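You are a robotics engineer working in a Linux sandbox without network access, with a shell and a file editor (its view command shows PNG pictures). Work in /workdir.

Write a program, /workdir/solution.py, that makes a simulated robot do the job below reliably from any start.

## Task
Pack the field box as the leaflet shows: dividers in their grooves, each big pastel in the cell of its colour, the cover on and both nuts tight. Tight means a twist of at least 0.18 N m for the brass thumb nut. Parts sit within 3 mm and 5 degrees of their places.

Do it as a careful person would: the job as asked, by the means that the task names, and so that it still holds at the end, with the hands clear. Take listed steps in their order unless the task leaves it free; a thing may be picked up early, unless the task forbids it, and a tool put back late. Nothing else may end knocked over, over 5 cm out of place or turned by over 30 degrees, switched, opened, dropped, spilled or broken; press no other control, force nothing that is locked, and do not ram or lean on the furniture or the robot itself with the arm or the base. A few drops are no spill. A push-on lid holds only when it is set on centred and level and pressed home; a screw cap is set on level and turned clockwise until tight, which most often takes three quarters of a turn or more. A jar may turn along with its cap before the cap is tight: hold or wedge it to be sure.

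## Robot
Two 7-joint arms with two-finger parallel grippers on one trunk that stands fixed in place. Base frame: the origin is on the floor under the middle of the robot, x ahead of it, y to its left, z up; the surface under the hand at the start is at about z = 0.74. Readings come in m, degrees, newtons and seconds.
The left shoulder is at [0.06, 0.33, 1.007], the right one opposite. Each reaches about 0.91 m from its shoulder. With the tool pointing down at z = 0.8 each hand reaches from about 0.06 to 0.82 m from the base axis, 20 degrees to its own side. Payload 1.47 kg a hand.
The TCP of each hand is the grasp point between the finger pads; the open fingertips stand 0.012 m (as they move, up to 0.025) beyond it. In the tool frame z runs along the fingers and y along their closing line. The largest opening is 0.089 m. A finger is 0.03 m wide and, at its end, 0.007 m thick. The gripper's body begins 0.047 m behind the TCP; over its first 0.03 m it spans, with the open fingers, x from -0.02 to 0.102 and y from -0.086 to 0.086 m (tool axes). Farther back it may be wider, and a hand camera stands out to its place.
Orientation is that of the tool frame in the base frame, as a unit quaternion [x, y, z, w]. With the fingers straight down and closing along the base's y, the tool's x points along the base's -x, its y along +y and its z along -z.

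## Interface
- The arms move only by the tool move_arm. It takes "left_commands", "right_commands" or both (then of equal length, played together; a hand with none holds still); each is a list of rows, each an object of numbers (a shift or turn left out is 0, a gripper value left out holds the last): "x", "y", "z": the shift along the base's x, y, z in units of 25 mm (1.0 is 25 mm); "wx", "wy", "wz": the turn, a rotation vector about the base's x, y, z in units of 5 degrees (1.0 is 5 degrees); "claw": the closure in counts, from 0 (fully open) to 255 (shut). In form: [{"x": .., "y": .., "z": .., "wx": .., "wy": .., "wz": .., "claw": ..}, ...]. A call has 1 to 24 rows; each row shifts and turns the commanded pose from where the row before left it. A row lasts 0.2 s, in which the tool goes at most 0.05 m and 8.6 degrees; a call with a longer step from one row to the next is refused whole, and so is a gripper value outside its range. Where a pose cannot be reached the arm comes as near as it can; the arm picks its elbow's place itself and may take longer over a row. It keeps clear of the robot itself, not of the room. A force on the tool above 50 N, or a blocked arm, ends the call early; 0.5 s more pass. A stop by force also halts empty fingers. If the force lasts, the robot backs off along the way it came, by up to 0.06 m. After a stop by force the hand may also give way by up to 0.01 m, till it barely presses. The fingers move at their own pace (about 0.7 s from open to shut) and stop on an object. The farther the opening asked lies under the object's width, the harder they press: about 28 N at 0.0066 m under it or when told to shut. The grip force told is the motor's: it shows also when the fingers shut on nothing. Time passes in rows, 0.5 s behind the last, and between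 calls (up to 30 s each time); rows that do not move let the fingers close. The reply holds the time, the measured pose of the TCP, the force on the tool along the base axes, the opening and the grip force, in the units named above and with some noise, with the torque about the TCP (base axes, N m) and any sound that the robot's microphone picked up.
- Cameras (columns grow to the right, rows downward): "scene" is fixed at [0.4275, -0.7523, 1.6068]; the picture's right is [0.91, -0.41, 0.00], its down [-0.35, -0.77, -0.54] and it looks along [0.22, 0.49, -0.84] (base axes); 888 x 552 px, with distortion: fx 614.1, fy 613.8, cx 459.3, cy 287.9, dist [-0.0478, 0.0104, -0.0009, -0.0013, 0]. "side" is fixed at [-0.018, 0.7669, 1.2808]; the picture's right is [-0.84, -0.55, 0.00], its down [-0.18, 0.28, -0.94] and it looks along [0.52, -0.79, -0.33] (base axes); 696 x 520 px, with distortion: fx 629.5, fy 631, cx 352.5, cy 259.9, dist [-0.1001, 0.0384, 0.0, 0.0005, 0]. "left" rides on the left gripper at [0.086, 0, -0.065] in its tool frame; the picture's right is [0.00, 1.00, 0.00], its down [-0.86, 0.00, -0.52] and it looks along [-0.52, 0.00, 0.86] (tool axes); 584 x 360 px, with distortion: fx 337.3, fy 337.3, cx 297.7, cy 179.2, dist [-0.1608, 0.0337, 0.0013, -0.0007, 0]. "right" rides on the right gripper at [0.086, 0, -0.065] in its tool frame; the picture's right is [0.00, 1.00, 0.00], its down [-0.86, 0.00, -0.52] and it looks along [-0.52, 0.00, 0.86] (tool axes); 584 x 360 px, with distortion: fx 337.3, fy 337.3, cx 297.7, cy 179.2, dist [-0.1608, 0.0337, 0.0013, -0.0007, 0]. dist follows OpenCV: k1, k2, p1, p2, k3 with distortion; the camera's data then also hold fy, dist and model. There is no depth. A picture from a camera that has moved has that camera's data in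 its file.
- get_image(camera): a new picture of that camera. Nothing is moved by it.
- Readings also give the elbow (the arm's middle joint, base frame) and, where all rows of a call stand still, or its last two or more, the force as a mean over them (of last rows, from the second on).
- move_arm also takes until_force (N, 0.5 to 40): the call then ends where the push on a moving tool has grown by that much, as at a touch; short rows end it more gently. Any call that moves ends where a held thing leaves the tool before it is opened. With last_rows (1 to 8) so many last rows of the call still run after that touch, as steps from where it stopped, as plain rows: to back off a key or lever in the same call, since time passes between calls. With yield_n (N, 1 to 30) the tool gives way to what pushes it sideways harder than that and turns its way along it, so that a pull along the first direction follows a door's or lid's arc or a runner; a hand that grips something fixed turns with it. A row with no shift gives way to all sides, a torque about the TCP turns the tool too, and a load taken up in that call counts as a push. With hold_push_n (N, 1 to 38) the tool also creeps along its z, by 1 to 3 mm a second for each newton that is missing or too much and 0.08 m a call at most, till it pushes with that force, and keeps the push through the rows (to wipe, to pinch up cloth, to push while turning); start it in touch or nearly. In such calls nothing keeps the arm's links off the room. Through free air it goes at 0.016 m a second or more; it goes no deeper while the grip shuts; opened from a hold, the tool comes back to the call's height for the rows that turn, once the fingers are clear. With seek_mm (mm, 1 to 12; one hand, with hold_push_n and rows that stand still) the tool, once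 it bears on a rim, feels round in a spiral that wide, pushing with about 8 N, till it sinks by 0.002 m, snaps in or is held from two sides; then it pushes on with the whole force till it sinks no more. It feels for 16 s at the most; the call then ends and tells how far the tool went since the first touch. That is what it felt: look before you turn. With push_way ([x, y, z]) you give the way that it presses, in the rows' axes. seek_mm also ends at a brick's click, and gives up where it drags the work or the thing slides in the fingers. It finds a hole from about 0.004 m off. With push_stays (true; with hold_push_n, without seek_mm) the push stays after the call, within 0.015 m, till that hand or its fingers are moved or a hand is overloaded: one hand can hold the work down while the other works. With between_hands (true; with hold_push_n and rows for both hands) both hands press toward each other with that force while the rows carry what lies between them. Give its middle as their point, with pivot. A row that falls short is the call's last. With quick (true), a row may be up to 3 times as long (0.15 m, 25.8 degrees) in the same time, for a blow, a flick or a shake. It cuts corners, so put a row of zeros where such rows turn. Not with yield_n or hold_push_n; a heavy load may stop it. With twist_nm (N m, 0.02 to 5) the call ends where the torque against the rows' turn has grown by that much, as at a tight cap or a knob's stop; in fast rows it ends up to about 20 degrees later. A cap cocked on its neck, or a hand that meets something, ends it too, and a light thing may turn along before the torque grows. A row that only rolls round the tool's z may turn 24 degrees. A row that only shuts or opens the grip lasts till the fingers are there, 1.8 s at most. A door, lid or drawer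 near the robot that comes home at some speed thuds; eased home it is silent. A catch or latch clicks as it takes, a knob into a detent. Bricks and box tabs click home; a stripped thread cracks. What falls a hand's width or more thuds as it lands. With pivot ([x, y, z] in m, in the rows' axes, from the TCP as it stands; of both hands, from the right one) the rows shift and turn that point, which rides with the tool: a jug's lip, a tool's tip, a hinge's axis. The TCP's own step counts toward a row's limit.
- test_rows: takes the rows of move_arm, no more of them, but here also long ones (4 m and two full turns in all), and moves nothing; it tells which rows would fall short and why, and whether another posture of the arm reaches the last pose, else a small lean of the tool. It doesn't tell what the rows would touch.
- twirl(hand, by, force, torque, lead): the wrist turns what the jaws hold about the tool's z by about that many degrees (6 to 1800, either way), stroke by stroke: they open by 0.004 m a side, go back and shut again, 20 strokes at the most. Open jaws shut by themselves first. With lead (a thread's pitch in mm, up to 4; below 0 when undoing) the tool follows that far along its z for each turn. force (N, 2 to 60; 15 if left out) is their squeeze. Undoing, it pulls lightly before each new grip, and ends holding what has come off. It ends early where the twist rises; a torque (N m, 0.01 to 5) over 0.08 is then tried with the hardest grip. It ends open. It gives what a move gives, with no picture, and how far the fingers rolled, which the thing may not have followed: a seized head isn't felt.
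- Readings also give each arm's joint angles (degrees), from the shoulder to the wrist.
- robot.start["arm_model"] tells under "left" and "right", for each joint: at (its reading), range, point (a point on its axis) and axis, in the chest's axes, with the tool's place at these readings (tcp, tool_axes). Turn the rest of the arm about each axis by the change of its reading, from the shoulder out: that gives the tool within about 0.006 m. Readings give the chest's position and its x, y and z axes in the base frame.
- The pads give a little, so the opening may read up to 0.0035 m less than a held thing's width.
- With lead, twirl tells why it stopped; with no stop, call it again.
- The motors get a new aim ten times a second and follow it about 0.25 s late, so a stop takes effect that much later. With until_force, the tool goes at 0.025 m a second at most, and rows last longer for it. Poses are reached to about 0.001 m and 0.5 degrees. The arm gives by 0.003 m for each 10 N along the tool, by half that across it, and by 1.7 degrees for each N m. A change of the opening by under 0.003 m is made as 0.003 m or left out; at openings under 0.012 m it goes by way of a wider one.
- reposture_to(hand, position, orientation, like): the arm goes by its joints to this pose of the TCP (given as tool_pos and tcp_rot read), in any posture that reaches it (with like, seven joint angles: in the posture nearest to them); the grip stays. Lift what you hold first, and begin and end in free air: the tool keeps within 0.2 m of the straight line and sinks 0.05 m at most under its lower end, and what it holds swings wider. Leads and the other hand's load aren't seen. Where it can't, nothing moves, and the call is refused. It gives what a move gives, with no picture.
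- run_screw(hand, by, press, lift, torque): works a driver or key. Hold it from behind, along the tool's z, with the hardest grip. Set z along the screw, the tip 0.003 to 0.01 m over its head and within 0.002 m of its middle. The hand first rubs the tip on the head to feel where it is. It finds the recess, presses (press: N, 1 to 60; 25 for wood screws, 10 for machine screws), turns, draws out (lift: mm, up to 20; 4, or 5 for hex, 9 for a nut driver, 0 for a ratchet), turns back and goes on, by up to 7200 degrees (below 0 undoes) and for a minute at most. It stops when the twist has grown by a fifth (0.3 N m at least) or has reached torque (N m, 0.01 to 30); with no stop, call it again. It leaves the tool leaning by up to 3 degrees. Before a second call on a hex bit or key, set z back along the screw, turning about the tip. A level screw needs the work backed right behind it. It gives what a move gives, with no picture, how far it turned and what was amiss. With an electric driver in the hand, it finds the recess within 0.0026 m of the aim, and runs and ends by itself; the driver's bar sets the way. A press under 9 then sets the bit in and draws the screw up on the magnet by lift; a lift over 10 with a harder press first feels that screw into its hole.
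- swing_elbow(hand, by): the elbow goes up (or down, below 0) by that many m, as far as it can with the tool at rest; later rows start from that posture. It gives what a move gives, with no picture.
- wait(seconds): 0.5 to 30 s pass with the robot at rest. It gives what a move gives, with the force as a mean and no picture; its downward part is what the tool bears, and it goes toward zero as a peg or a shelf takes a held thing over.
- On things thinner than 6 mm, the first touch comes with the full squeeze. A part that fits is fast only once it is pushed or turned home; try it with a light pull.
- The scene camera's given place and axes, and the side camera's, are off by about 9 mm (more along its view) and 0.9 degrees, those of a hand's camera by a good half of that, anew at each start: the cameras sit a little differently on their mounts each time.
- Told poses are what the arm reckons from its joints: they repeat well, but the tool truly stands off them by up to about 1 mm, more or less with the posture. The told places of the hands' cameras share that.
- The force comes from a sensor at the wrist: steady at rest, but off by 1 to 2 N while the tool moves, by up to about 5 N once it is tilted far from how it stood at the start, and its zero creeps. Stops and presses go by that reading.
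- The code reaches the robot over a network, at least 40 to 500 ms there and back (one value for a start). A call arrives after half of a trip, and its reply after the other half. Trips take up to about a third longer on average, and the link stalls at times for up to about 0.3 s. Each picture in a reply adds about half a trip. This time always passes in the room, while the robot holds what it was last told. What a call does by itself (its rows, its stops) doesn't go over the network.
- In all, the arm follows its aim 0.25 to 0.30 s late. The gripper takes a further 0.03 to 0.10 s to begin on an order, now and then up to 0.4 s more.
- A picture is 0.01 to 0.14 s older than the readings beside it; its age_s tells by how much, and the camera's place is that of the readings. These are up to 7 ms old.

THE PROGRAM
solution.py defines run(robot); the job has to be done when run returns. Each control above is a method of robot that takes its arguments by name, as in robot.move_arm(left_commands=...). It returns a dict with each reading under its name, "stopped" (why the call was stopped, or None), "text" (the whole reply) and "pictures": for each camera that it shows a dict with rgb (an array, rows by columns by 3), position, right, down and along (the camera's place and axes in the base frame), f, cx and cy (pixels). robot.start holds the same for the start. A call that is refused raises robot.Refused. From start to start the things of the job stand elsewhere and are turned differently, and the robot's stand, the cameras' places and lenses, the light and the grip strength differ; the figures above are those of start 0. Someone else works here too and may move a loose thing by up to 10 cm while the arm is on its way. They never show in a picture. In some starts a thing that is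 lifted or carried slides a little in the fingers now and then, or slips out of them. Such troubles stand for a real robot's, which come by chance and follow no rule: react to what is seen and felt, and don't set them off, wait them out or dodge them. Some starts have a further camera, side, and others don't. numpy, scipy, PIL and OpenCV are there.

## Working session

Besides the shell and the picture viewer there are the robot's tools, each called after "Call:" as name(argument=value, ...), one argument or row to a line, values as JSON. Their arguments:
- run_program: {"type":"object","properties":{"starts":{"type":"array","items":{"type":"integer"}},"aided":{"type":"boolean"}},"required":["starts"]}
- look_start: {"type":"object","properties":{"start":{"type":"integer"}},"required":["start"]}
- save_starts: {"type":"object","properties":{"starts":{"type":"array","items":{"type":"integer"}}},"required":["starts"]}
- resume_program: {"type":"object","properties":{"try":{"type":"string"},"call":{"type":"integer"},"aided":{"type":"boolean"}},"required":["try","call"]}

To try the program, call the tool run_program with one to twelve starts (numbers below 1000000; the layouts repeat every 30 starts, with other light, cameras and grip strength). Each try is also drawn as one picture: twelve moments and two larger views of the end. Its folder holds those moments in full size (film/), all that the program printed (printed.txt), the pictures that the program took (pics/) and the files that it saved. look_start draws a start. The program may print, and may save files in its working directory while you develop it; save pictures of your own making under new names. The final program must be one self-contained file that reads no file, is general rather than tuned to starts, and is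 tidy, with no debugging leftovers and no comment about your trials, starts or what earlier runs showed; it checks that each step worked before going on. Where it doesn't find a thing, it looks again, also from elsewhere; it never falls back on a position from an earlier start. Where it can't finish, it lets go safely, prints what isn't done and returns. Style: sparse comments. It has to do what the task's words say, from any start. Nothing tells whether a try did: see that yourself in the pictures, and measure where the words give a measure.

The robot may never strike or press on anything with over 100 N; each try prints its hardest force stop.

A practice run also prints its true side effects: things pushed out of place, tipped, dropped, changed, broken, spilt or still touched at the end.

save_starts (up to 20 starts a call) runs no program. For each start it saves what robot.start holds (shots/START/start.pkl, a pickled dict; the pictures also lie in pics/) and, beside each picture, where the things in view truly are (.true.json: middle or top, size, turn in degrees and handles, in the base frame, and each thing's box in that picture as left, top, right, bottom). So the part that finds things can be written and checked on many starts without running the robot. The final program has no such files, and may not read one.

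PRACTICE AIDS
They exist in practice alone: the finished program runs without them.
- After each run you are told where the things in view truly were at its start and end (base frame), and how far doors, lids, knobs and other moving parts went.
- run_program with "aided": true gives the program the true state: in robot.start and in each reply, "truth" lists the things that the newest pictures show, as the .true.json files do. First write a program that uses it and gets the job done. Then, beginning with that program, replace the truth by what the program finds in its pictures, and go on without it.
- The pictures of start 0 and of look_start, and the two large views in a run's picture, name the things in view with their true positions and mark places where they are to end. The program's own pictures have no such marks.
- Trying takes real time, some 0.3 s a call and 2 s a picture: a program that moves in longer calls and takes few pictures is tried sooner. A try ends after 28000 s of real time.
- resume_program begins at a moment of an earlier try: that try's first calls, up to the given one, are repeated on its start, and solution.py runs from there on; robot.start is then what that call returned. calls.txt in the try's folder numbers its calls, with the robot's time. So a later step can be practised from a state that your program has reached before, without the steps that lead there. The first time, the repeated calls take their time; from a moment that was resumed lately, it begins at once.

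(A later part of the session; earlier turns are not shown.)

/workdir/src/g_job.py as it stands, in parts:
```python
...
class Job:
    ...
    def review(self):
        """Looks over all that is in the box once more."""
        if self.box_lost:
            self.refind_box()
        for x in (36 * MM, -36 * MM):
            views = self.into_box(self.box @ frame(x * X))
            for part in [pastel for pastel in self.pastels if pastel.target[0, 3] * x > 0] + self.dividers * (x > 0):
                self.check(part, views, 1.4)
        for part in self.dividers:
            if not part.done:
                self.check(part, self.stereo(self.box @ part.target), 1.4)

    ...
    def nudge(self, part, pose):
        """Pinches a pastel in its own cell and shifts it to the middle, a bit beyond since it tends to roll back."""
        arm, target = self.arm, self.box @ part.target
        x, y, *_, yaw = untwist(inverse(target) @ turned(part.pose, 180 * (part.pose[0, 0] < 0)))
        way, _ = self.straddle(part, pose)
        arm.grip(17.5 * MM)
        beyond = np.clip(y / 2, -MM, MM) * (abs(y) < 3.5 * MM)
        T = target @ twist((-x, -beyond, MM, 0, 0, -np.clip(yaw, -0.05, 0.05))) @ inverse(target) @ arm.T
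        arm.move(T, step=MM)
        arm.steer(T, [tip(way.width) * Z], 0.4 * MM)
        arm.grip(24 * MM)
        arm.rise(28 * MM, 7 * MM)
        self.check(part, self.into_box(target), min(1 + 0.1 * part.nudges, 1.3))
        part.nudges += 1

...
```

```bash
cd /workdir; cp -r src tmp/src_v5
sed -i 's/self.check(part, views, 1.4)/self.check(part, views, 1.3)/; s/self.check(part, self.stereo(self.box @ part.target), 1.4)/self.check(part, self.stereo(self.box @ part.target), 1.3)/; s/min(1 + 0.1 \* part.nudges, 1.3)/min(1 + 0.05 * part.nudges, 1.2)/' src/g_job.py
diff tmp/src_v5/g_job.py src/g_job.py
bash tmp/build.sh final; wc solution.py; awk '{ if (length($0)>m) m=length($0)} END {print m}' solution.py; python3 -m pyflakes solution.py 2>&1 | head; python3 -c "import solution"; grep -n "open(\|#" solution.py; cat src/c_shapes.py src/d_view.py
```

```text
274c274
<                 self.check(part, views, 1.4)
---
>                 self.check(part, views, 1.3)
277c277
<                 self.check(part, self.stereo(self.box @ part.target), 1.4)
---
>                 self.check(part, self.stereo(self.box @ part.target), 1.3)
375c375
<         self.check(part, self.into_box(target), min(1 + 0.1 * part.nudges, 1.3))
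---
>         self.check(part, self.into_box(target), min(1 + 0.05 * part.nudges, 1.2))
 1672 10705 81118 solution.py
136
python3.13: No module named pyflakes
22:# ---------------------------------------------------------------- frames
88:# ---------------------------------------------------------------- the arm
241:# ---------------------------------------------------------------- shapes (sizes in mm)
381:# ---------------------------------------------------------------- pictures and edge fitting
386:# Each stuff's red-green and yellow-blue tint, with the grey board taken as white.
626:# ---------------------------------------------------------------- the work place
687:# ---------------------------------------------------------------- the parts
689:# A way to hold a part: the tool's pose in its frame, whether it can go to its place like that,
690:# and how much farther the fingers may feel for what it lies on.
982:# ---------------------------------------------------------------- the job
1008:    # ---- moving and looking
1050:    # ---- the box
1123:    # ---- finding the parts
1261:    # ---- taking a part
1466:    # ---- putting the parts in place
1581:    # ---- the course of the work


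# ---------------------------------------------------------------- shapes (sizes in mm)

def block(x, y, z):
    return np.array([x, y, z], float).T * MM


def slab(x, y, z):
    return block((-x, x), (-y, y), z)


def grid_on(bounds, counts):
    return bounds[0] + np.array(list(np.ndindex(*counts))) / (np.array(counts) - 1) * (bounds[1] - bounds[0])


def ring(radius, z, n):
    t = np.arange(n) * 2 * np.pi / n
    return np.c_[radius * np.cos(t), radius * np.sin(t), np.full(n, z)]


def closed(points):
    return [*points, points[0]]


def oblong(x, y, z):
    return closed([(x, y, z), (-x, y, z), (-x, -y, z), (x, -y, z)])


def twice(lines):
    return [np.array(line) * (s, s, 1) for line in lines for s in (1, -1)]


def hidden(eye, points, blocks):
    """Which points have one of the blocks between themselves and the eye."""
    if not len(blocks):
        return np.zeros(len(points), bool)
    t = (np.asarray(blocks)[:, :, None] - points) / (unit(eye - points) + 1e-9)
    enter, leave = t.min(1).max(2), t.max(1).min(2)
    return ((leave - np.maximum(enter, 0) > 0.3 * MM) & (enter < np.linalg.norm(eye - points, axis=1))).any(0)


class Shape:
    """Short pieces of edge: sharp lines, rims with a known outside, and the hulls of rounded bodies."""

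    def __init__(self, lines=(), blocks=(), rounds=(), rims=(), spacing=4.0):
        self.blocks = [b + np.array([[0.05], [-0.05]]) * MM for b in blocks]
        none = np.zeros(3)
        edges = [(a, b, none, none) for line in lines for a, b in zip(line, line[1:])]
        edges += [(a, b, outside, none) for a, b, outside in rims]
        for points in rounds:
            hull = ConvexHull(points)
            for i, j in np.ndindex(len(hull.simplices), 3):
                k = hull.neighbors[i, j]
                one, other = hull.equations[[i, k], :3]
                if i < k and one @ other < 0.9999:
                    edges.append((*points[np.delete(hull.simplices[i], j)], one, other))
        pieces = []
        for a, b, one, other in np.array(edges, float):
            n = max(1, round(np.linalg.norm(b - a) / spacing))
            pieces += [((a + (b - a) * (i + 0.5) / n) * MM, (b - a) / n / 2 * MM, one, other) for i in range(n)]
        self.points, self.halves, self.one, self.other = np.array(pieces).transpose(1, 0, 2)

    def seen_from(self, eye):
        """The middles and half lengths of the visible pieces, and which way is out on an outline."""
        one, other = (np.sum((eye - self.points) * n, 1) for n in (self.one, self.other))
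        keep = np.flatnonzero(one * other <= 0)
        keep = keep[~hidden(eye, self.points[keep], self.blocks)]
        return self.points[keep], self.halves[keep], (self.one + self.other)[keep]


def hand_blocks(width, margin=0.0):
    """The fingers in the tool frame."""
    y, z = width / 2 / MM, tip(width) / MM
    half = [block((-15, 15), (y, y + 7), (z - 40, z)), block((-8, 8), (y, y + 14), (z - 45, z - 9.5)),
            block((-18, 18), (y, y + 30), (-47, z - 41))]
    return [b + [[-margin], [margin]] for b in half + [np.sort(b * (1, -1, 1), 0) for b in half]]


def finger_shape():
    """The outline of the open fingers as the hand camera sees it."""
    rims = [((11, 44.8, 11.9), (-11, 44.8, 11.9), Z), ((-15.35, 44.8, 6), (-15.35, 44.8, -14.5), -X),
            ((15, 52, 10), (15, 52, -2), Y), ((15, 47.5, 11.2), (15, 50, 11.2), Z), ((8, 58.2, -3), (8, 58.2, -20), Y)]
    return Shape(rims=[np.array(rim) * (1, s, 1) for rim in rims for s in (1, -1)], spacing=1.5)


def box_shape():
    """The origin is the middle of the rim; y runs from stud to stud."""
    notch = ((0, -2.45), (3.5, -2.45), (3.5, 2.45), (0, 2.45))
    side = [(70.1, -86.1, 0), *[(70.1 + d, y + s, 0) for y in (-44, 0, 44) for d, s in notch], (70.1, 86.1, 0),
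            *[(-s, 86.1 + d, 0) for d, s in notch], (-70.1, 86.1, 0)]
    corners = [[(79, y, 0), (79, y, -33)] for y in (110, -110)]
    studs = [np.r_[ring(3, 0, 16), ring(3, 19, 16)] + (0, y, 0) for y in (100, -100)]
    return Shape(twice([side, *corners]) + [oblong(79, 110, 0)], [slab(79, 110, (-33, 0))], studs)


def divider_shapes(half, notches, rim, stand):
    """The divider, its ends and notches alone, and the divider between the battens of its stand.

    The origin is the middle of the top edge; x runs along it. The notches are cut into the edge at height `rim`.
    """
    back = -25 - rim
    stops = [-half, *[x + s for x in notches for s in (-2.5, 2.5)], half]
    teeth = list(zip(stops[::2], stops[1::2]))
    blocks = [slab(half, 2, sorted((back, -12.5)))] + [block(t, (-2, 2), sorted((rim, -12.5))) for t in teeth]
    edges = [[(a, y, z), (b, y, z)] for a, b, z in [(*t, rim) for t in teeth] + [(-half, half, back)] for y in (2, -2)]
    marks = [closed([(x, 2, rim), (x, -2, rim), (x, -2, z), (x, 2, z)]) for x in stops for z in [back if abs(x) == half else -12.5]]
    battens = [[(-stand, y, -17), (stand, y, -17)] for y in (10.5, -10.5)]
    return (Shape(edges + marks, blocks), Shape(marks, blocks, spacing=1.4),
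            Shape(edges + marks + battens, blocks + [slab(stand, 10.5, (-26, -17))]))


def cover_shape():
    """The origin is the middle of the plate's top; y runs from hole to hole."""
    holes = [closed(ring(3.9, 0, 16) + (0, y, 0)) for y in (99.8, -99.8)]
    handle = np.array(oblong(7.4, 39.4, 0) + oblong(7.4, 39.4, 26), float)
    return Shape([oblong(78.7, 110, 0), *holes], [slab(7, 39, (0, 25))], [handle])


def pastel_shape():
    """x runs along it; its back is flattened."""
    rings = [ring(r, s * x, 24) for r, x in ((11, 26), (8, 29)) for s in (1, -1)]
    return Shape(rounds=[np.minimum(np.concatenate(rings)[:, [2, 0, 1]], (99, 99, 10))], spacing=3)


def nut_shapes():
    """The whole nut and its hole alone. The origin is its middle; z points from the boss to the top face."""
    drums = ((12.8, (-3.5, 7.5)), (7.9, (-7.5, -3.5)))
    lines = [closed(ring(r, z, n)) for r, z, n in ((3.1, 7.5, 12), (3.1, -7.5, 12), (12.8, 7.5, 24), (7.9, -7.5, 16))]
    blocks = [slab(x * r, y * r, z) for r, z in drums for x, y in ((0.92, 0.38), (0.7, 0.7), (0.38, 0.92))]
    hulls = [np.r_[ring(r, z[0], 24), ring(r, z[1], 24)] for r, z in drums]
    return Shape(lines, blocks, hulls, spacing=3), Shape(lines[:2], blocks)


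def stud_shape():
    """The part that stands out of the cover, with the origin where the nut's middle belongs."""
    return Shape([], [slab(20, 20, (-20, -6))], [np.r_[ring(3, -14, 16), ring(3, 4.5, 16), ring(2, 5.5, 16)]], spacing=2)


FINGERS, BOX, STUD = finger_shape(), box_shape(), stud_shape()


# ---------------------------------------------------------------- pictures and edge fitting

MOUNT = frame((0.08625, 0, -0.06381), np.array([[0, -0.85592, -0.51711], [1, 0, 0], [0, -0.51711, 0.85592]]))


# Each stuff's red-green and yellow-blue tint, with the grey board taken as white.
PAINTS = {"green": (-0.69, 0.57), "teal": (-0.91, -0.47), "blue": (-0.28, -1.16), "purple": (0.49, -0.53),
          "yellow": (0.25, 1.04), "orange": (0.92, 1.05), "red": (1.54, 0.79), "brown": (0.51, 0.50)}
TINTS = {**PAINTS, "brass": (0.35, 0.80), "wood": (0.28, 0.43), "dark wood": (0.32, 0.31), "grey": (0.0, 0.0),
         "cloth": (-0.24, -0.47)}
TABLE_TINT = 0.46


def tint_of(rgb):
    r, g, b = np.moveaxis(rgb / (rgb.mean(-1, keepdims=True) + 0.015), -1, 0)
    return np.stack([r - g, (r + g) / 2 - b], -1)


def sample(image, uv):
    uv = np.asarray(uv, np.float32)
    flat = uv.reshape(len(uv), -1, 2)
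    values = cv2.remap(image, flat, None, cv2.INTER_LINEAR, borderMode=cv2.BORDER_REPLICATE)
    return values.reshape(uv.shape[:-1] + image.shape[2:])


class View:
    """A picture of the hand camera with the pose it was taken from."""

    def __init__(self, picture, width, mount=MOUNT, light=(128.0, 1.0)):
        self.rgb = picture["rgb"].astype(np.float32)
        self.image = cv2.GaussianBlur(self.rgb, (0, 0), 0.7)
        axes = Rotation.from_matrix(np.c_[picture["right"], picture["down"], picture["along"]]).as_matrix()
        self.tool = frame(picture["position"], axes) @ inverse(MOUNT)
        self.focal = np.array([picture["f"], picture.get("fy", picture["f"])])
        self.centre = np.array([picture["cx"], picture["cy"]])
        self.dist = np.array(picture.get("dist", np.zeros(5)), float)
        self.width, self.mount, self.light = width, mount, light
        self.masks = {}

    @property
    def camera(self):
        return self.tool @ self.mount

    def pixels(self, points):
        """Where points in the camera's frame show."""
        x, y = np.clip(np.moveaxis(points[..., :2] / np.maximum(points[..., 2:], MM), -1, 0), -2, 2)
        k1, k2, p1, p2, k3 = self.dist
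        r = x * x + y * y
        g = 1 + r * (k1 + r * (k2 + r * k3))
        bent = [x * g + 2 * p1 * x * y + p2 * (r + 2 * x * x), y * g + p1 * (r + 2 * y * y) + 2 * p2 * x * y]
        return np.stack(bent, -1) * self.focal + self.centre

    def project(self, points):
        return self.pixels(apply(inverse(self.camera), points))

    def inside(self, uv, margin=2):
        return ((uv > margin) & (uv < np.array(self.rgb.shape[1::-1]) - 1 - margin)).all(-1)

    def shows(self, points, covers=(), margin=1.5 * MM):
        """Which points are in the picture, behind neither the fingers nor the covers (pose, blocks)."""
        ok = self.inside(self.project(points), 4)
        for T, blocks in [(self.tool, hand_blocks(self.width, margin)), *covers]:
            ok &= ~hidden(apply(inverse(T), self.camera[:3, 3]), apply(inverse(T), points), blocks)
        return ok

    def covered(self, solids):
        """Where in the picture these blocks, each with its pose, would show."""
        mask = np.zeros(self.rgb.shape[:2], np.float32)
        for T, bounds in solids:
            cv2.fillConvexPoly(mask, cv2.convexHull(np.int32(self.project(apply(T, grid_on(bounds, (4, 4, 4)))))), 1)
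        return mask

    def clear(self):
        """Where the picture shows the room and not the hand."""
        return np.pad(1 - self.covered((self.tool, bounds) for bounds in hand_blocks(self.width, 1.5 * MM))[1:-1, 1:-1], 1)

    def colours(self, points):
        return sample(self.image, self.project(points))[self.shows(points)]

    def tint(self):
        white, gain = self.light
        return gain * tint_of(cv2.GaussianBlur(self.rgb, (0, 0), 1.1) / white)

    def like(self, *stuffs, ignore=()):
        """For each pixel, from 0 to 1, how much nearer its tint is to these stuffs' than to any other's."""
        tint = self.tint()
        far = {name: np.hypot(tint[..., 0] - u, tint[..., 1] - v) for name, (u, v) in TINTS.items() if name not in ignore}
        own = np.min([far.pop(stuff) for stuff in stuffs], 0)
        other = np.min(list(far.values()), 0)
        return np.clip((other / (own + other) - 0.25) * 2, 0, 1).astype(np.float32)

    def edges(self, shape, T, reach, covers=(), image=None, margin=1.5 * MM):
        """Seeks each visible piece of edge within `reach` pixels.

        Returns the pieces, how their pixel offsets change as they move, the offsets and their weights.
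        With a one-channel image only steps that fall outwards across the outline count.
        """
        to_camera = inverse(self.camera) @ T
        points, halves, outward = shape.seen_from(inverse(to_camera)[:3, 3])
        ok = self.shows(apply(T, points), covers, margin)
        points, halves, outward = points[ok], halves[ok], outward[ok]
        if not len(points):
            return points, points, np.zeros(0), np.zeros(0)
        uv = self.pixels(apply(to_camera, points))
        slope = np.stack([self.pixels(apply(to_camera, points + 1e-5 * d)) - uv for d in np.eye(3)], 2) / 1e-5
        along = np.einsum("nij,nj->ni", slope, halves)
        normal = unit(along[:, ::-1] * (1, -1))
        normal[np.einsum("ni,nij,nj->n", normal, slope, outward) < 0] *= -1
        steps = np.arange(-reach - 1, reach + 1.1, 0.5)
        grid = (uv[:, None, None] + steps[:, None, None] * normal[:, None, None]
                + np.linspace(-0.7, 0.7, 5)[:, None] * along[:, None, None])
        profile = sample(self.image if image is None else image, grid).mean(2)
        change = profile[:, :-2] - profile[:, 2:]
        if image is None:
            change = np.linalg.norm(change, axis=2)
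            strength = change / (profile[:, 1:-1].mean(2) * 0.08 + 2)
        else:
            strength = change / 0.06
        left, mid, right = change[:, :-2], change[:, 1:-1], change[:, 2:]
        merit = ((mid > left) & (mid >= right)) * strength[:, 1:-1] * np.exp(-(steps[2:-2] / reach) ** 2)
        at = np.arange(len(uv)), merit.argmax(1)
        offset = steps[2:-2][at[1]] + 0.25 * (right[at] - left[at]) / np.maximum(2 * mid[at] - left[at] - right[at], 1e-6)
        weight = np.clip(strength[:, 1:-1][at] - 0.4, 0, 1) * (merit[at] > 0)
        length = np.minimum(np.linalg.norm(along, axis=1) / 2, 1)
        return points, np.einsum("ni,nij->nj", normal, slope), np.where(weight > 0, offset, 99), weight * length


def scan(views, images, centre, radius, size, yaws, count=1, border=8 * MM):
    """The best level poses near the centre for an oblong that is bright in the images, with its contrast to its border."""
    extent = np.hypot(*size) / 2 + 1.5 * border
    pitch = max(1.5 * MM, (radius + extent) / 170)
    ticks = np.arange(-radius - extent, radius + extent, pitch)
    grid = centre + ticks[:, None, None] * X + ticks[:, None] * Y
    plan = valid = 0
    for view, image in zip(views, images):
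        uv = view.project(grid)
        clear = sample(view.clear(), uv)
        plan, valid = plan + sample(image, uv) * clear, valid + clear
    plan, valid = plan / np.maximum(valid, 1), np.minimum(valid, 1)
    reach = int(extent / pitch)
    u, v = np.mgrid[-reach:reach + 1, -reach:reach + 1] * pitch
    scores = []
    for yaw in np.radians(yaws):
        out = np.maximum(np.abs(u * np.cos(yaw) + v * np.sin(yaw)) - size[0] / 2,
                         np.abs(v * np.cos(yaw) - u * np.sin(yaw)) - size[1] / 2)
        means = []
        for part in (out <= 0, (out > 2 * MM) & (out < 2 * MM + border)):
            kernel = (part / part.sum()).astype(np.float32)
            total, seen = (cv2.filter2D(p, -1, kernel, borderType=cv2.BORDER_CONSTANT) for p in (plan, valid))
            means.append((total / np.maximum(seen, 0.05), seen))
        (inner, seen), (outer, _) = means
        scores.append((inner - outer) * np.clip(seen * 2.5 - 1.25, 0, 1))
    top, turn = np.max(scores, 0), np.argmax(scores, 0)
    top[np.linalg.norm(grid - centre, axis=2) > radius] = -1
    found = []
    for _ in range(count):
        at = np.unravel_index(top.argmax(), top.shape)
        found.append((frame(grid[at], spin(Z, yaws[turn[at]])), float(top[at])))
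        near = np.maximum(np.array(size) * 0.4, 20 * MM)
        top[(np.abs(apply(inverse(found[-1][0]), grid))[..., :2] < near).all(2)] = -1
    return found


def motion_rows(points, slopes):
    return np.c_[slopes, np.cross(points, slopes)]


def solve(rows, offsets, weights, drift, spread, scale):
    """A robust step that closes the offsets, held back by a prior of the given spread."""
    step = np.zeros(len(spread))
    for _ in range(4):
        w = weights / (1 + ((offsets - rows @ step) / scale) ** 2) ** 2 / scale ** 2
        step = np.linalg.solve(rows.T * w @ rows + np.diag(spread ** -2.0), rows.T * w @ offsets - drift / spread ** 2)
    return step


def spread(mm, degrees):
    return np.r_[np.broadcast_to(mm, 3) * MM, np.radians(np.broadcast_to(degrees, 3))]


def fit(views, shape, guess, prior, reaches=(8, 5, 3, 2.5, 2.5), images=None, **options):
    """Refines a pose on the edges in the views; returns it and the share of edges that agree.

    With masks as images the outline may be wider or narrower all round.
    """
    T, images = guess, images or [None] * len(views)
    for reach in reaches:
        found = [view.edges(shape, T, reach, image=image, **options) for view, image in zip(views, images)]
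        points, slopes, offsets, weights = map(np.concatenate, zip(*found))
        if len(points) < 8:
            return T, 0.0
        masked = np.repeat([image is not None for image in images], [len(f[0]) for f in found])
        rows = np.c_[motion_rows(points, slopes), masked]
        step = solve(rows, offsets, weights, np.r_[untwist(inverse(guess) @ T), 0], np.r_[prior, 1], reach * 0.35)
        T = T @ twist(step[:6])
    return T, float(np.mean(np.exp(-(offsets - rows @ step) ** 2 / 2) * (weights > 0)))


def ranked(fits):
    return sorted(fits, key=lambda f: -f[1])


def best(fits):
    return ranked(fits)[0]


def mount_rows(view, T, points, slopes):
    to_camera = inverse(view.camera) @ T
    return -motion_rows(apply(to_camera, points), slopes @ to_camera[:3, :3].T)


def mount_from_fingers(views):
    """A first estimate of how the camera sits on the hand, from where the open fingers show."""
    brightest = np.max([v.image.mean(2) for v in views], 0)
    dark = cv2.GaussianBlur((brightest < 0.5 * np.median(brightest)).astype(np.float32), (0, 0), 1.5)
    view = copy.copy(views[0])
    for reach in (60, 40, 25, 12, 6, 4):
        points, slopes, offsets, weights = view.edges(FINGERS, view.tool, reach, image=dark, margin=-2 * MM)
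        rows = mount_rows(view, view.tool, points, slopes)
        drift = untwist(inverse(MOUNT) @ view.mount)
        view.mount = view.mount @ twist(solve(rows, offsets, weights, drift, spread(10, 0.05), reach * 0.5))
    return view.mount


def calibrate(views, T):
    """Fits the camera's mount and the box together, on views from all round and on the open fingers."""
    guess, mount = T, views[0].mount
    prior = np.r_[spread(30, (0.01, 0.01, 10)), spread(15, 2)]
    fingers = copy.copy(views[0])
    fingers.image = np.median([v.image for v in views], 0).astype(np.float32)
    for reach in (10, 8, 6, 4, 3, 2.5, 2.5):
        points, slopes, offset, weight = fingers.edges(FINGERS, fingers.tool, reach, margin=-2 * MM)
        found = [(np.c_[np.zeros((len(points), 6)), mount_rows(fingers, fingers.tool, points, slopes)], offset, 4 * weight)]
        for view in views:
            points, slopes, offset, weight = view.edges(BOX, T, reach, margin=reach * MM)
            found.append((np.c_[motion_rows(points, slopes), mount_rows(view, T, points, slopes)], offset, weight))
        rows, offsets, weights = map(np.concatenate, zip(*found))
        drift = np.r_[untwist(inverse(guess) @ T), untwist(inverse(MOUNT) @ mount)]
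        step = solve(rows, offsets, weights, drift, prior, reach * 0.35)
        T, mount = T @ twist(step[:6]), mount @ twist(step[6:])
        for view in (*views, fingers):
            view.mount = mount
    return mount, T, float(np.mean(np.abs(offsets) < 1.5))
```

Call:
run_program(
  starts=[213,214,221,222,223,224,225,226,229,230,237,219],
  aided=false,
)

```text
start 213: the program ran to its end; ended at 1388 s after 746 calls; force stops 0; side effects: none; picture: runs/034_start213/film.png
truly, at the start (base frame, m): long divider middle [0.598, -0.2, 0.763], turned -90.0 degrees; short divider middle [0.613, 0.06, 0.763], turned -90.0 degrees; short divider middle [0.555, 0.06, 0.763], turned -90.0 degrees; short divider middle [0.568, -0.46, 0.763], turned -90.0 degrees; big yellow pastel middle [0.474, -0.42, 0.75], turned -123.0 degrees; big orange pastel middle [0.783, -0.567, 0.762], turned 13.0 degrees; big red pastel middle [0.615, -0.371, 0.761], turned -151.0 degrees; big brown pastel middle [0.768, -0.427, 0.761], turned 0.0 degrees; big green pastel middle [0.643, -0.571, 0.761], turned -72.0 degrees; big teal pastel middle [0.768, -0.37, 0.761], turned 0.0 degrees; big blue pastel middle [0.799, -0.495, 0.761], turned -87.0 degrees; big purple pastel middle [0.668, -0.427, 0.761], turned 0.0 degrees; field box cover middle [0.741, 0.055, 0.767], turned -90.0 degrees; brass thumb nut middle [0.502, -0.296, 0.751], turned 26.0 degrees; brass thumb nut middle [0.502, -0.351, 0.75], turned -60.0 degrees; packing board middle [0.673, -0.2, 0.749], turned -90.0 degrees
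truly, at the end (base frame, m): long divider middle [0.73, -0.2, 0.771], turned 90.0 degrees; short divider middle [0.73, -0.156, 0.771], turned -180.0 degrees; short divider middle [0.73, -0.244, 0.771], turned -180.0 degrees; short divider middle [0.73, -0.2, 0.771], turned 0.0 degrees; big yellow pastel middle [0.695, -0.135, 0.769], turned 180.0 degrees; big orange pastel middle [0.695, -0.179, 0.769], turned -1.0 degrees; big red pastel middle [0.693, -0.222, 0.769], turned -180.0 degrees; big brown pastel middle [0.694, -0.266, 0.77], turned 2.0 degrees; big green pastel middle [0.766, -0.135, 0.769], turned 1.0 degrees; big teal pastel middle [0.767, -0.179, 0.769], turned 0.0 degrees; big blue pastel middle [0.766, -0.221, 0.769], turned 180.0 degrees; big purple pastel middle [0.767, -0.265, 0.769], turned 1.0 degrees; field box cover middle [0.731, -0.201, 0.801], turned -90.0 degrees; brass thumb nut middle [0.73, -0.101, 0.798], turned -82.0 degrees; brass thumb nut middle [0.731, -0.3, 0.798], turned 177.0 degrees; walnut field box middle [0.73, -0.2, 0.777], turned -90.0 degrees
The field box is packed.

start 214: the program ran to its end; ended at 1379 s after 684 calls; force stops 0; side effects: none; picture: runs/034_start214/film.png
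truly, at the start (base frame, m): long divider middle [0.598, -0.2, 0.763], turned -90.0 degrees; short divider middle [0.613, 0.06, 0.763], turned -90.0 degrees; short divider middle [0.555, 0.06, 0.763], turned -90.0 degrees; short divider middle [0.568, -0.46, 0.763], turned -90.0 degrees; big yellow pastel middle [0.739, -0.496, 0.762], turned 101.0 degrees; big orange pastel middle [0.75, -0.594, 0.757], turned 42.0 degrees; big red pastel middle [0.668, -0.37, 0.761], turned 0.0 degrees; big brown pastel middle [0.768, -0.427, 0.761], turned 0.0 degrees; big green pastel middle [0.611, -0.618, 0.75], turned 176.0 degrees; big teal pastel middle [0.76, -0.343, 0.761], turned 175.0 degrees; big blue pastel middle [0.478, -0.468, 0.75], turned -95.0 degrees; big purple pastel middle [0.668, -0.427, 0.761], turned 0.0 degrees; field box cover middle [0.738, 0.072, 0.767], turned 84.0 degrees; brass thumb nut middle [0.493, -0.012, 0.747], turned -42.0 degrees; brass thumb nut middle [0.444, -0.287, 0.747], turned 129.0 degrees; packing board middle [0.673, -0.2, 0.749], turned -90.0 degrees
truly, at the end (base frame, m): long divider middle [0.73, -0.2, 0.771], turned 90.0 degrees; short divider middle [0.731, -0.157, 0.771], turned -180.0 degrees; short divider middle [0.73, -0.244, 0.771], turned -180.0 degrees; short divider middle [0.73, -0.201, 0.771], turned 0.0 degrees; big yellow pastel middle [0.695, -0.132, 0.769], turned 178.0 degrees; big orange pastel middle [0.696, -0.179, 0.769], turned 0.0 degrees; big red pastel middle [0.695, -0.224, 0.769], turned 1.0 degrees; big brown pastel middle [0.693, -0.266, 0.769], turned 1.0 degrees; big green pastel middle [0.767, -0.135, 0.769], turned -178.0 degrees; big teal pastel middle [0.767, -0.178, 0.769],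 turned 180.0 degrees; big blue pastel middle [0.766, -0.223, 0.769], turned 1.0 degrees; big purple pastel middle [0.767, -0.265, 0.769], turned 2.0 degrees; field box cover middle [0.73, -0.201, 0.801], turned 90.0 degrees; brass thumb nut middle [0.73, -0.101, 0.798], turned -57.0 degrees; brass thumb nut middle [0.731, -0.3, 0.798], turned 101.0 degrees; walnut field box middle [0.73, -0.201, 0.777], turned -90.0 degrees
short divider: it slipped out of the fingers
The field box is packed.

start 221: the program ran to its end; ended at 1476 s after 619 calls; force stops 0; side effects: none; picture: runs/034_start221/film.png
truly, at the start (base frame, m): long divider middle [0.598, -0.2, 0.763], turned -90.0 degrees; short divider middle [0.613, 0.06, 0.763], turned -90.0 degrees; short divider middle [0.555, 0.06, 0.763], turned -90.0 degrees; short divider middle [0.568, -0.46, 0.763], turned -90.0 degrees; big yellow pastel middle [0.499, -0.441, 0.757], turned 166.0 degrees; big orange pastel middle [0.615, -0.521, 0.761], turned -101.0 degrees; big red pastel middle [0.668, -0.37, 0.761], turned 0.0 degrees; big brown pastel middle [0.768, -0.427, 0.761], turned 0.0 degrees; big green pastel middle [0.7, -0.523, 0.761], turned -110.0 degrees; big teal pastel middle [0.768, -0.37, 0.761], turned 0.0 degrees; big blue pastel middle [0.768, -0.484, 0.761], turned 0.0 degrees; big purple pastel middle [0.635, -0.426, 0.761], turned 175.0 degrees; field box cover middle [0.738, 0.082, 0.767], turned 98.0 degrees; brass thumb nut middle [0.494, -0.231, 0.747], turned -52.0 degrees; brass thumb nut middle [0.488, -0.34, 0.747], turned 22.0 degrees; packing board middle [0.673, -0.2, 0.749], turned -90.0 degrees
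truly, at the end (base frame, m): long divider middle [0.73, -0.2, 0.771], turned 90.0 degrees; short divider middle [0.73, -0.156, 0.771], turned 180.0 degrees; short divider middle [0.73, -0.2, 0.771], turned -180.0 degrees; short divider middle [0.73, -0.245, 0.771], turned 0.0 degrees; big yellow pastel middle [0.694, -0.134, 0.769], turned -180.0 degrees; big orange pastel middle [0.695, -0.177, 0.769], turned -1.0 degrees; big red pastel middle [0.695, -0.222, 0.769], turned 0.0 degrees; big brown pastel middle [0.694, -0.266, 0.77], turned 0.0 degrees; big green pastel middle [0.767, -0.134, 0.769], turned 179.0 degrees; big teal pastel middle [0.767, -0.179, 0.769], turned 1.0 degrees; big blue pastel middle [0.767, -0.222, 0.769], turned 0.0 degrees; big purple pastel middle [0.766, -0.268, 0.77], turned -180.0 degrees; field box cover middle [0.73, -0.201, 0.801], turned 90.0 degrees; brass thumb nut middle [0.73, -0.101, 0.798], turned -66.0 degrees; brass thumb nut middle [0.73, -0.3, 0.798], turned -6.0 degrees; walnut field box middle [0.73, -0.2, 0.777], turned -90.0 degrees
The field box is packed.

start 222: the program ran to its end; ended at 1365 s after 631 calls; force stops 0; side effects: none; picture: runs/034_start222/film.png
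truly, at the start (base frame, m): long divider middle [0.548, -0.2, 0.763], turned -90.0 degrees; short divider middle [0.563, 0.06, 0.763], turned -90.0 degrees; short divider middle [0.505, 0.06, 0.763], turned -90.0 degrees; short divider middle [0.518, -0.46, 0.763], turned -90.0 degrees; big yellow pastel middle [0.618, -0.484, 0.761], turned 0.0 degrees; big orange pastel middle [0.555, -0.616, 0.75], turned -152.0 degrees; big red pastel middle [0.618, -0.37, 0.761], turned 0.0 degrees; big brown pastel middle [0.718, -0.427, 0.761], turned 0.0 degrees; big green pastel middle [0.451, -0.522, 0.758], turned 145.0 degrees; big teal pastel middle [0.718, -0.37, 0.761], turned 0.0 degrees; big blue pastel middle [0.639, -0.595, 0.75], turned -180.0 degrees; big purple pastel middle [0.569, -0.438, 0.761], turned -163.0 degrees; field box cover middle [0.691, 0.055, 0.767], turned -90.0 degrees; brass thumb nut middle [0.453, -0.318, 0.751], turned 78.0 degrees; brass thumb nut middle [0.496, -0.081, 0.758], turned 154.0 degrees; packing board middle [0.623, -0.2, 0.749], turned -90.0 degrees
truly, at the end (base frame, m): long divider middle [0.68, -0.2, 0.771], turned 90.0 degrees; short divider middle [0.68, -0.2, 0.771], turned 180.0 degrees; short divider middle [0.68, -0.244, 0.771], turned 180.0 degrees; short divider middle [0.68, -0.156, 0.771], turned 0.0 degrees; big yellow pastel middle [0.643, -0.134, 0.77], turned -1.0 degrees; big orange pastel middle [0.646, -0.178, 0.769], turned 177.0 degrees; big red pastel middle [0.645, -0.222, 0.77], turned 0.0 degrees; big brown pastel middle [0.645, -0.267, 0.77], turned 1.0 degrees; big green pastel middle [0.715, -0.134, 0.769], turned -180.0 degrees; big teal pastel middle [0.716, -0.178, 0.769], turned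 0.0 degrees; big blue pastel middle [0.717, -0.223, 0.769], turned -180.0 degrees; big purple pastel middle [0.716, -0.266, 0.769], turned -180.0 degrees; field box cover middle [0.68, -0.2, 0.801], turned -90.0 degrees; brass thumb nut middle [0.681, -0.101, 0.798], turned -38.0 degrees; brass thumb nut middle [0.68, -0.3, 0.798], turned 98.0 degrees; walnut field box middle [0.68, -0.2, 0.777], turned -90.0 degrees
The field box is packed.

start 223: the program ran to its end; ended at 1300 s after 643 calls; force stops 0; side effects: none; picture: runs/034_start223/film.png
truly, at the start (base frame, m): long divider middle [0.598, -0.2, 0.763], turned -90.0 degrees; short divider middle [0.613, 0.06, 0.763], turned -90.0 degrees; short divider middle [0.555, 0.06, 0.763], turned -90.0 degrees; short divider middle [0.568, -0.46, 0.763], turned -90.0 degrees; big yellow pastel middle [0.625, -0.501, 0.761], turned 83.0 degrees; big orange pastel middle [0.673, -0.596, 0.75], turned 4.0 degrees; big red pastel middle [0.668, -0.37, 0.761], turned 0.0 degrees; big brown pastel middle [0.768, -0.427, 0.761], turned 0.0 degrees; big green pastel middle [0.563, -0.609, 0.75], turned 155.0 degrees; big teal pastel middle [0.768, -0.37, 0.761], turned 0.0 degrees; big blue pastel middle [0.799, -0.48, 0.761], turned -178.0 degrees; big purple pastel middle [0.668, -0.427, 0.761], turned 0.0 degrees; field box cover middle [0.741, 0.055, 0.767], turned -90.0 degrees; brass thumb nut middle [0.55, -0.35, 0.758], turned 89.0 degrees; brass thumb nut middle [0.46, -0.189, 0.747], turned -36.0 degrees; packing board middle [0.673, -0.2, 0.749], turned -90.0 degrees
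truly, at the end (base frame, m): long divider middle [0.73, -0.199, 0.771], turned 90.0 degrees; short divider middle [0.73, -0.155, 0.771], turned 180.0 degrees; short divider middle [0.73, -0.199, 0.771], turned 180.0 degrees; short divider middle [0.73, -0.243, 0.771], turned 0.0 degrees; big yellow pastel middle [0.695, -0.133, 0.769], turned -180.0 degrees; big orange pastel middle [0.693, -0.178, 0.769], turned 178.0 degrees; big red pastel middle [0.695, -0.22, 0.769], turned 0.0 degrees; big brown pastel middle [0.694, -0.265, 0.769], turned 0.0 degrees; big green pastel middle [0.767, -0.133, 0.769], turned 178.0 degrees; big teal pastel middle [0.767, -0.178, 0.769], turned 0.0 degrees; big blue pastel middle [0.767, -0.22, 0.769], turned -178.0 degrees; big purple pastel middle [0.766, -0.267, 0.77], turned -1.0 degrees; field box cover middle [0.73, -0.2, 0.801], turned -90.0 degrees; brass thumb nut middle [0.731, -0.1, 0.798], turned 76.0 degrees; brass thumb nut middle [0.73, -0.299, 0.798], turned -78.0 degrees; walnut field box middle [0.73, -0.199, 0.777], turned -90.0 degrees
The field box is packed.

start 224: the program ran to its end; ended at 1394 s after 711 calls; force stops 0; side effects: none; picture: runs/034_start224/film.png
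truly, at the start (base frame, m): long divider middle [0.598, -0.2, 0.763], turned -90.0 degrees; short divider middle [0.613, 0.06, 0.763], turned -90.0 degrees; short divider middle [0.555, 0.06, 0.763], turned -90.0 degrees; short divider middle [0.568, -0.46, 0.763], turned -90.0 degrees; big yellow pastel middle [0.501, -0.515, 0.758], turned -10.0 degrees; big orange pastel middle [0.616, -0.467, 0.761], turned -178.0 degrees; big red pastel middle [0.668, -0.37, 0.761], turned 0.0 degrees; big brown pastel middle [0.768, -0.427, 0.761], turned 0.0 degrees; big green pastel middle [0.656, -0.595, 0.75], turned -8.0 degrees; big teal pastel middle [0.768, -0.37, 0.761], turned 0.0 degrees; big blue pastel middle [0.741, -0.6, 0.75], turned 10.0 degrees; big purple pastel middle [0.668, -0.427, 0.761], turned 0.0 degrees; field box cover middle [0.741, 0.055, 0.767], turned -90.0 degrees; brass thumb nut middle [0.603, -0.358, 0.758], turned 171.0 degrees; brass thumb nut middle [0.504, -0.28, 0.752], turned -36.0 degrees; packing board middle [0.673, -0.2, 0.749], turned -90.0 degrees
truly, at the end (base frame, m): long divider middle [0.731, -0.2, 0.771], turned 90.0 degrees; short divider middle [0.731, -0.156, 0.771], turned 180.0 degrees; short divider middle [0.73, -0.244, 0.771], turned 180.0 degrees; short divider middle [0.73, -0.201, 0.771], turned -180.0 degrees; big yellow pastel middle [0.695, -0.133, 0.769], turned 1.0 degrees; big orange pastel middle [0.694, -0.177, 0.769], turned 177.0 degrees; big red pastel middle [0.695, -0.223, 0.769], turned -1.0 degrees; big brown pastel middle [0.694, -0.268, 0.77], turned 2.0 degrees; big green pastel middle [0.767, -0.135, 0.769], turned 179.0 degrees; big teal pastel middle [0.766, -0.178, 0.769], turned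 0.0 degrees; big blue pastel middle [0.767, -0.221, 0.769], turned 179.0 degrees; big purple pastel middle [0.768, -0.266, 0.769], turned 2.0 degrees; field box cover middle [0.731, -0.201, 0.801], turned -90.0 degrees; brass thumb nut middle [0.731, -0.3, 0.798], turned 143.0 degrees; brass thumb nut middle [0.731, -0.101, 0.798], turned -121.0 degrees; walnut field box middle [0.731, -0.201, 0.777], turned -90.0 degrees
The field box is packed.

start 225: the program ran to its end; ended at 1463 s after 696 calls; force stops 0; side effects: none; picture: runs/034_start225/film.png
truly, at the start (base frame, m): long divider middle [0.598, -0.2, 0.763], turned -90.0 degrees; short divider middle [0.613, 0.06, 0.763], turned -90.0 degrees; short divider middle [0.555, 0.06, 0.763], turned -90.0 degrees; short divider middle [0.568, -0.46, 0.763], turned -90.0 degrees; big yellow pastel middle [0.668, -0.484, 0.761], turned 0.0 degrees; big orange pastel middle [0.643, -0.595, 0.757], turned -40.0 degrees; big red pastel middle [0.668, -0.37, 0.761], turned 0.0 degrees; big brown pastel middle [0.768, -0.427, 0.761], turned 0.0 degrees; big green pastel middle [0.494, -0.419, 0.75], turned -105.0 degrees; big teal pastel middle [0.768, -0.37, 0.761], turned 0.0 degrees; big blue pastel middle [0.768, -0.484, 0.761], turned 0.0 degrees; big purple pastel middle [0.668, -0.427, 0.761], turned 0.0 degrees; field box cover middle [0.741, 0.055, 0.767], turned -90.0 degrees; brass thumb nut middle [0.536, -0.276, 0.758], turned 153.0 degrees; brass thumb nut middle [0.566, -0.068, 0.758], turned 65.0 degrees; packing board middle [0.673, -0.2, 0.749], turned -90.0 degrees
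truly, at the end (base frame, m): long divider middle [0.73, -0.2, 0.771], turned 90.0 degrees; short divider middle [0.73, -0.2, 0.771], turned -180.0 degrees; short divider middle [0.73, -0.155, 0.771], turned -180.0 degrees; short divider middle [0.73, -0.243, 0.771], turned 0.0 degrees; big yellow pastel middle [0.694, -0.134, 0.769], turned 0.0 degrees; big orange pastel middle [0.694, -0.177, 0.769], turned 2.0 degrees; big red pastel middle [0.695, -0.223, 0.769], turned 2.0 degrees; big brown pastel middle [0.694, -0.266, 0.769], turned 3.0 degrees; big green pastel middle [0.766, -0.133, 0.77], turned -179.0 degrees; big teal pastel middle [0.766, -0.177, 0.769], turned -1.0 degrees; big blue pastel middle [0.767, -0.222, 0.769], turned -1.0 degrees; big purple pastel middle [0.768, -0.265, 0.769], turned 1.0 degrees; field box cover middle [0.731, -0.199, 0.801], turned -90.0 degrees; brass thumb nut middle [0.731, -0.299, 0.798], turned 133.0 degrees; brass thumb nut middle [0.73, -0.1, 0.798], turned 22.0 degrees; walnut field box middle [0.73, -0.2, 0.777], turned -90.0 degrees
The field box is packed.

start 226: the program ran to its end; ended at 1715 s after 740 calls; force stops 0; side effects: none; picture: runs/034_start226/film.png
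truly, at the start (base frame, m): long divider middle [0.598, -0.2, 0.763], turned -90.0 degrees; short divider middle [0.613, 0.06, 0.763], turned -90.0 degrees; short divider middle [0.555, 0.06, 0.763], turned -90.0 degrees; short divider middle [0.568, -0.46, 0.763], turned -90.0 degrees; big yellow pastel middle [0.668, -0.484, 0.761], turned 0.0 degrees; big orange pastel middle [0.723, -0.623, 0.75], turned 179.0 degrees; big red pastel middle [0.668, -0.37, 0.761], turned 0.0 degrees; big brown pastel middle [0.768, -0.427, 0.761], turned 0.0 degrees; big green pastel middle [0.743, -0.54, 0.761], turned 179.0 degrees; big teal pastel middle [0.605, -0.399, 0.761], turned -93.0 degrees; big blue pastel middle [0.605, -0.599, 0.751], turned 12.0 degrees; big purple pastel middle [0.668, -0.427, 0.761], turned 0.0 degrees; field box cover middle [0.735, 0.143, 0.767], turned -99.0 degrees; brass thumb nut middle [0.503, -0.084, 0.751], turned -31.0 degrees; brass thumb nut middle [0.502, -0.14, 0.75], turned -179.0 degrees
truly, at the end (base frame, m): long divider middle [0.73, -0.2, 0.771], turned 90.0 degrees; short divider middle [0.729, -0.156, 0.771], turned -180.0 degrees; short divider middle [0.73, -0.243, 0.771], turned -180.0 degrees; short divider middle [0.73, -0.2, 0.771], turned 0.0 degrees; big yellow pastel middle [0.694, -0.134, 0.769], turned 0.0 degrees; big orange pastel middle [0.695, -0.177, 0.769], turned 177.0 degrees; big red pastel middle [0.694, -0.221, 0.769], turned 3.0 degrees; big brown pastel middle [0.695, -0.265, 0.769], turned 1.0 degrees; big green pastel middle [0.766, -0.132, 0.769], turned 178.0 degrees; big teal pastel middle [0.765, -0.177, 0.769], turned 0.0 degrees; big blue pastel middle [0.765, -0.222, 0.77], turned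 0.0 degrees; big purple pastel middle [0.767, -0.266, 0.769], turned 0.0 degrees; field box cover middle [0.729, -0.2, 0.801], turned -90.0 degrees; brass thumb nut middle [0.73, -0.1, 0.798], turned 16.0 degrees; brass thumb nut middle [0.73, -0.299, 0.798], turned 35.0 degrees; walnut field box middle [0.73, -0.2, 0.777], turned -90.0 degrees
brown pastel: the fingers did not close on it
The field box is packed.

start 229: the program ran to its end; ended at 1560 s after 761 calls; force stops 0; side effects: none; picture: runs/034_start229/film.png
truly, at the start (base frame, m): long divider middle [0.598, -0.2, 0.763], turned -90.0 degrees; short divider middle [0.613, 0.06, 0.763], turned -90.0 degrees; short divider middle [0.555, 0.06, 0.763], turned -90.0 degrees; short divider middle [0.568, -0.46, 0.763], turned -90.0 degrees; big yellow pastel middle [0.668, -0.484, 0.761], turned 0.0 degrees; big orange pastel middle [0.609, -0.548, 0.761], turned 82.0 degrees; big red pastel middle [0.668, -0.37, 0.761], turned 0.0 degrees; big brown pastel middle [0.768, -0.427, 0.761], turned 0.0 degrees; big green pastel middle [0.692, -0.619, 0.75], turned -150.0 degrees; big teal pastel middle [0.768, -0.37, 0.761], turned 0.0 degrees; big blue pastel middle [0.734, -0.539, 0.761], turned -79.0 degrees; big purple pastel middle [0.668, -0.427, 0.761], turned 0.0 degrees; field box cover middle [0.741, 0.055, 0.767], turned -90.0 degrees; brass thumb nut middle [0.46, -0.116, 0.747], turned 159.0 degrees; brass thumb nut middle [0.451, -0.192, 0.747], turned 90.0 degrees; packing board middle [0.673, -0.2, 0.749], turned -90.0 degrees
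truly, at the end (base frame, m): long divider middle [0.731, -0.199, 0.771], turned 90.0 degrees; short divider middle [0.731, -0.199, 0.771], turned 180.0 degrees; short divider middle [0.731, -0.243, 0.771], turned 180.0 degrees; short divider middle [0.732, -0.155, 0.771], turned 0.0 degrees; big yellow pastel middle [0.696, -0.132, 0.769], turned -1.0 degrees; big orange pastel middle [0.695, -0.176, 0.769], turned 179.0 degrees; big red pastel middle [0.696, -0.221, 0.769], turned 2.0 degrees; big brown pastel middle [0.695, -0.265, 0.77], turned -1.0 degrees; big green pastel middle [0.768, -0.134, 0.769], turned -179.0 degrees; big teal pastel middle [0.767, -0.178, 0.769], turned -1.0 degrees; big blue pastel middle [0.767, -0.223, 0.769], turned -1.0 degrees; big purple pastel middle [0.767, -0.265, 0.769], turned -2.0 degrees; field box cover middle [0.732, -0.199, 0.801], turned -91.0 degrees; brass thumb nut middle [0.732, -0.1, 0.798], turned 110.0 degrees; brass thumb nut middle [0.731, -0.299, 0.798], turned 50.0 degrees; walnut field box middle [0.732, -0.199, 0.777], turned -90.0 degrees
The field box is packed.

start 230: the program ran to its end; ended at 1523 s after 719 calls; force stops 0; side effects: none; picture: runs/034_start230/film.png
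truly, at the start (base frame, m): long divider middle [0.598, -0.2, 0.763], turned -90.0 degrees; short divider middle [0.613, 0.06, 0.763], turned -90.0 degrees; short divider middle [0.555, 0.06, 0.763], turned -90.0 degrees; short divider middle [0.568, -0.46, 0.763], turned -90.0 degrees; big yellow pastel middle [0.711, -0.534, 0.761], turned 28.0 degrees; big orange pastel middle [0.745, -0.594, 0.75], turned -173.0 degrees; big red pastel middle [0.668, -0.37, 0.761], turned 0.0 degrees; big brown pastel middle [0.768, -0.427, 0.761], turned 0.0 degrees; big green pastel middle [0.634, -0.555, 0.762], turned 74.0 degrees; big teal pastel middle [0.768, -0.37, 0.761], turned 0.0 degrees; big blue pastel middle [0.805, -0.5, 0.761], turned -67.0 degrees; big purple pastel middle [0.668, -0.427, 0.761], turned 0.0 degrees; field box cover middle [0.741, 0.055, 0.767], turned -90.0 degrees; brass thumb nut middle [0.471, -0.184, 0.747], turned 163.0 degrees; brass thumb nut middle [0.544, -0.051, 0.758], turned 11.0 degrees; packing board middle [0.673, -0.2, 0.749], turned -90.0 degrees
truly, at the end (base frame, m): long divider middle [0.73, -0.2, 0.771], turned 90.0 degrees; short divider middle [0.73, -0.157, 0.771], turned -180.0 degrees; short divider middle [0.73, -0.2, 0.771], turned -180.0 degrees; short divider middle [0.73, -0.244, 0.771], turned 0.0 degrees; big yellow pastel middle [0.695, -0.135, 0.769], turned -2.0 degrees; big orange pastel middle [0.693, -0.179, 0.769], turned -180.0 degrees; big red pastel middle [0.696, -0.223, 0.769], turned 1.0 degrees; big brown pastel middle [0.695, -0.266, 0.769], turned 1.0 degrees; big green pastel middle [0.766, -0.132, 0.769], turned 180.0 degrees; big teal pastel middle [0.766, -0.178, 0.769], turned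 1.0 degrees; big blue pastel middle [0.767, -0.222, 0.769], turned 2.0 degrees; big purple pastel middle [0.767, -0.265, 0.769], turned 0.0 degrees; field box cover middle [0.73, -0.201, 0.801], turned -90.0 degrees; brass thumb nut middle [0.731, -0.3, 0.798], turned 125.0 degrees; brass thumb nut middle [0.73, -0.101, 0.798], turned -37.0 degrees; walnut field box middle [0.73, -0.2, 0.777], turned -90.0 degrees
The field box is packed.

start 237: the program ran to its end; ended at 1268 s after 601 calls; force stops 0; side effects: none; picture: runs/034_start237/film.png
truly, at the start (base frame, m): long divider middle [0.598, -0.25, 0.763], turned -90.0 degrees; short divider middle [0.613, 0.01, 0.763], turned -90.0 degrees; short divider middle [0.555, 0.01, 0.763], turned -90.0 degrees; short divider middle [0.568, -0.51, 0.763], turned -90.0 degrees; big yellow pastel middle [0.721, -0.537, 0.761], turned 85.0 degrees; big orange pastel middle [0.727, -0.612, 0.761], turned 99.0 degrees; big red pastel middle [0.668, -0.42, 0.761], turned 0.0 degrees; big brown pastel middle [0.603, -0.448, 0.761], turned -85.0 degrees; big green pastel middle [0.478, -0.534, 0.75], turned -105.0 degrees; big teal pastel middle [0.768, -0.42, 0.761], turned 0.0 degrees; big blue pastel middle [0.641, -0.614, 0.761], turned -63.0 degrees; big purple pastel middle [0.668, -0.477, 0.761], turned 0.0 degrees; field box cover middle [0.741, 0.005, 0.767], turned -90.0 degrees; brass thumb nut middle [0.575, -0.386, 0.758], turned 9.0 degrees; brass thumb nut middle [0.472, -0.268, 0.747], turned 110.0 degrees; packing board middle [0.673, -0.25, 0.749], turned -90.0 degrees
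truly, at the end (base frame, m): long divider middle [0.73, -0.251, 0.771], turned 90.0 degrees; short divider middle [0.73, -0.207, 0.771], turned 180.0 degrees; short divider middle [0.73, -0.251, 0.771], turned 180.0 degrees; short divider middle [0.73, -0.294, 0.771], turned 0.0 degrees; big yellow pastel middle [0.695, -0.185, 0.769], turned 180.0 degrees; big orange pastel middle [0.693, -0.229, 0.769], turned -180.0 degrees; big red pastel middle [0.695, -0.273, 0.769], turned 1.0 degrees; big brown pastel middle [0.694, -0.317, 0.77], turned -1.0 degrees; big green pastel middle [0.767, -0.186, 0.769], turned 0.0 degrees; big teal pastel middle [0.767, -0.228, 0.77], turned 0.0 degrees; big blue pastel middle [0.767, -0.274, 0.769], turned 0.0 degrees; big purple pastel middle [0.767, -0.318, 0.77], turned -3.0 degrees; field box cover middle [0.731, -0.252, 0.801], turned -90.0 degrees; brass thumb nut middle [0.73, -0.35, 0.798], turned -14.0 degrees; brass thumb nut middle [0.731, -0.151, 0.798], turned 78.0 degrees; walnut field box middle [0.731, -0.251, 0.777], turned -90.0 degrees
The field box is packed.

start 219: the program ran to its end; ended at 1466 s after 710 calls; force stops 0; side effects: none; picture: runs/034_start219/film.png
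truly, at the start (base frame, m): long divider middle [0.598, -0.2, 0.763], turned -90.0 degrees; short divider middle [0.613, 0.06, 0.763], turned -90.0 degrees; short divider middle [0.555, 0.06, 0.763], turned -90.0 degrees; short divider middle [0.568, -0.46, 0.763], turned -90.0 degrees; big yellow pastel middle [0.507, -0.43, 0.76], turned 1.0 degrees; big orange pastel middle [0.768, -0.541, 0.761], turned 0.0 degrees; big red pastel middle [0.668, -0.37, 0.761], turned 0.0 degrees; big brown pastel middle [0.768, -0.427, 0.761], turned 0.0 degrees; big green pastel middle [0.619, -0.537, 0.761], turned 73.0 degrees; big teal pastel middle [0.768, -0.37, 0.761], turned 0.0 degrees; big blue pastel middle [0.768, -0.484, 0.761], turned 0.0 degrees; big purple pastel middle [0.69, -0.43, 0.762], turned 172.0 degrees; field box cover middle [0.741, 0.055, 0.767], turned -90.0 degrees; brass thumb nut middle [0.501, -0.201, 0.752], turned -88.0 degrees; brass thumb nut middle [0.459, 0.039, 0.747], turned 115.0 degrees; packing board middle [0.673, -0.2, 0.749], turned -90.0 degrees
truly, at the end (base frame, m): long divider middle [0.73, -0.2, 0.771], turned 90.0 degrees; short divider middle [0.73, -0.156, 0.771], turned -180.0 degrees; short divider middle [0.73, -0.2, 0.771], turned -180.0 degrees; short divider middle [0.73, -0.245, 0.771], turned 0.0 degrees; big yellow pastel middle [0.694, -0.134, 0.769], turned -3.0 degrees; big orange pastel middle [0.695, -0.178, 0.769], turned -1.0 degrees; big red pastel middle [0.695, -0.223, 0.769], turned 0.0 degrees; big brown pastel middle [0.693, -0.26, 0.769], turned 0.0 degrees; big green pastel middle [0.767, -0.134, 0.769], turned -179.0 degrees; big teal pastel middle [0.766, -0.177, 0.769], turned 3.0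 degrees; big blue pastel middle [0.767, -0.221, 0.769], turned -1.0 degrees; big purple pastel middle [0.766, -0.265, 0.769], turned 180.0 degrees; field box cover middle [0.73, -0.2, 0.801], turned -90.0 degrees; brass thumb nut middle [0.73, -0.101, 0.798], turned 179.0 degrees; brass thumb nut middle [0.73, -0.3, 0.798], turned 38.0 degrees; walnut field box middle [0.73, -0.2, 0.777], turned -90.0 degrees
long divider: it is not in sight
The field box is packed.
```

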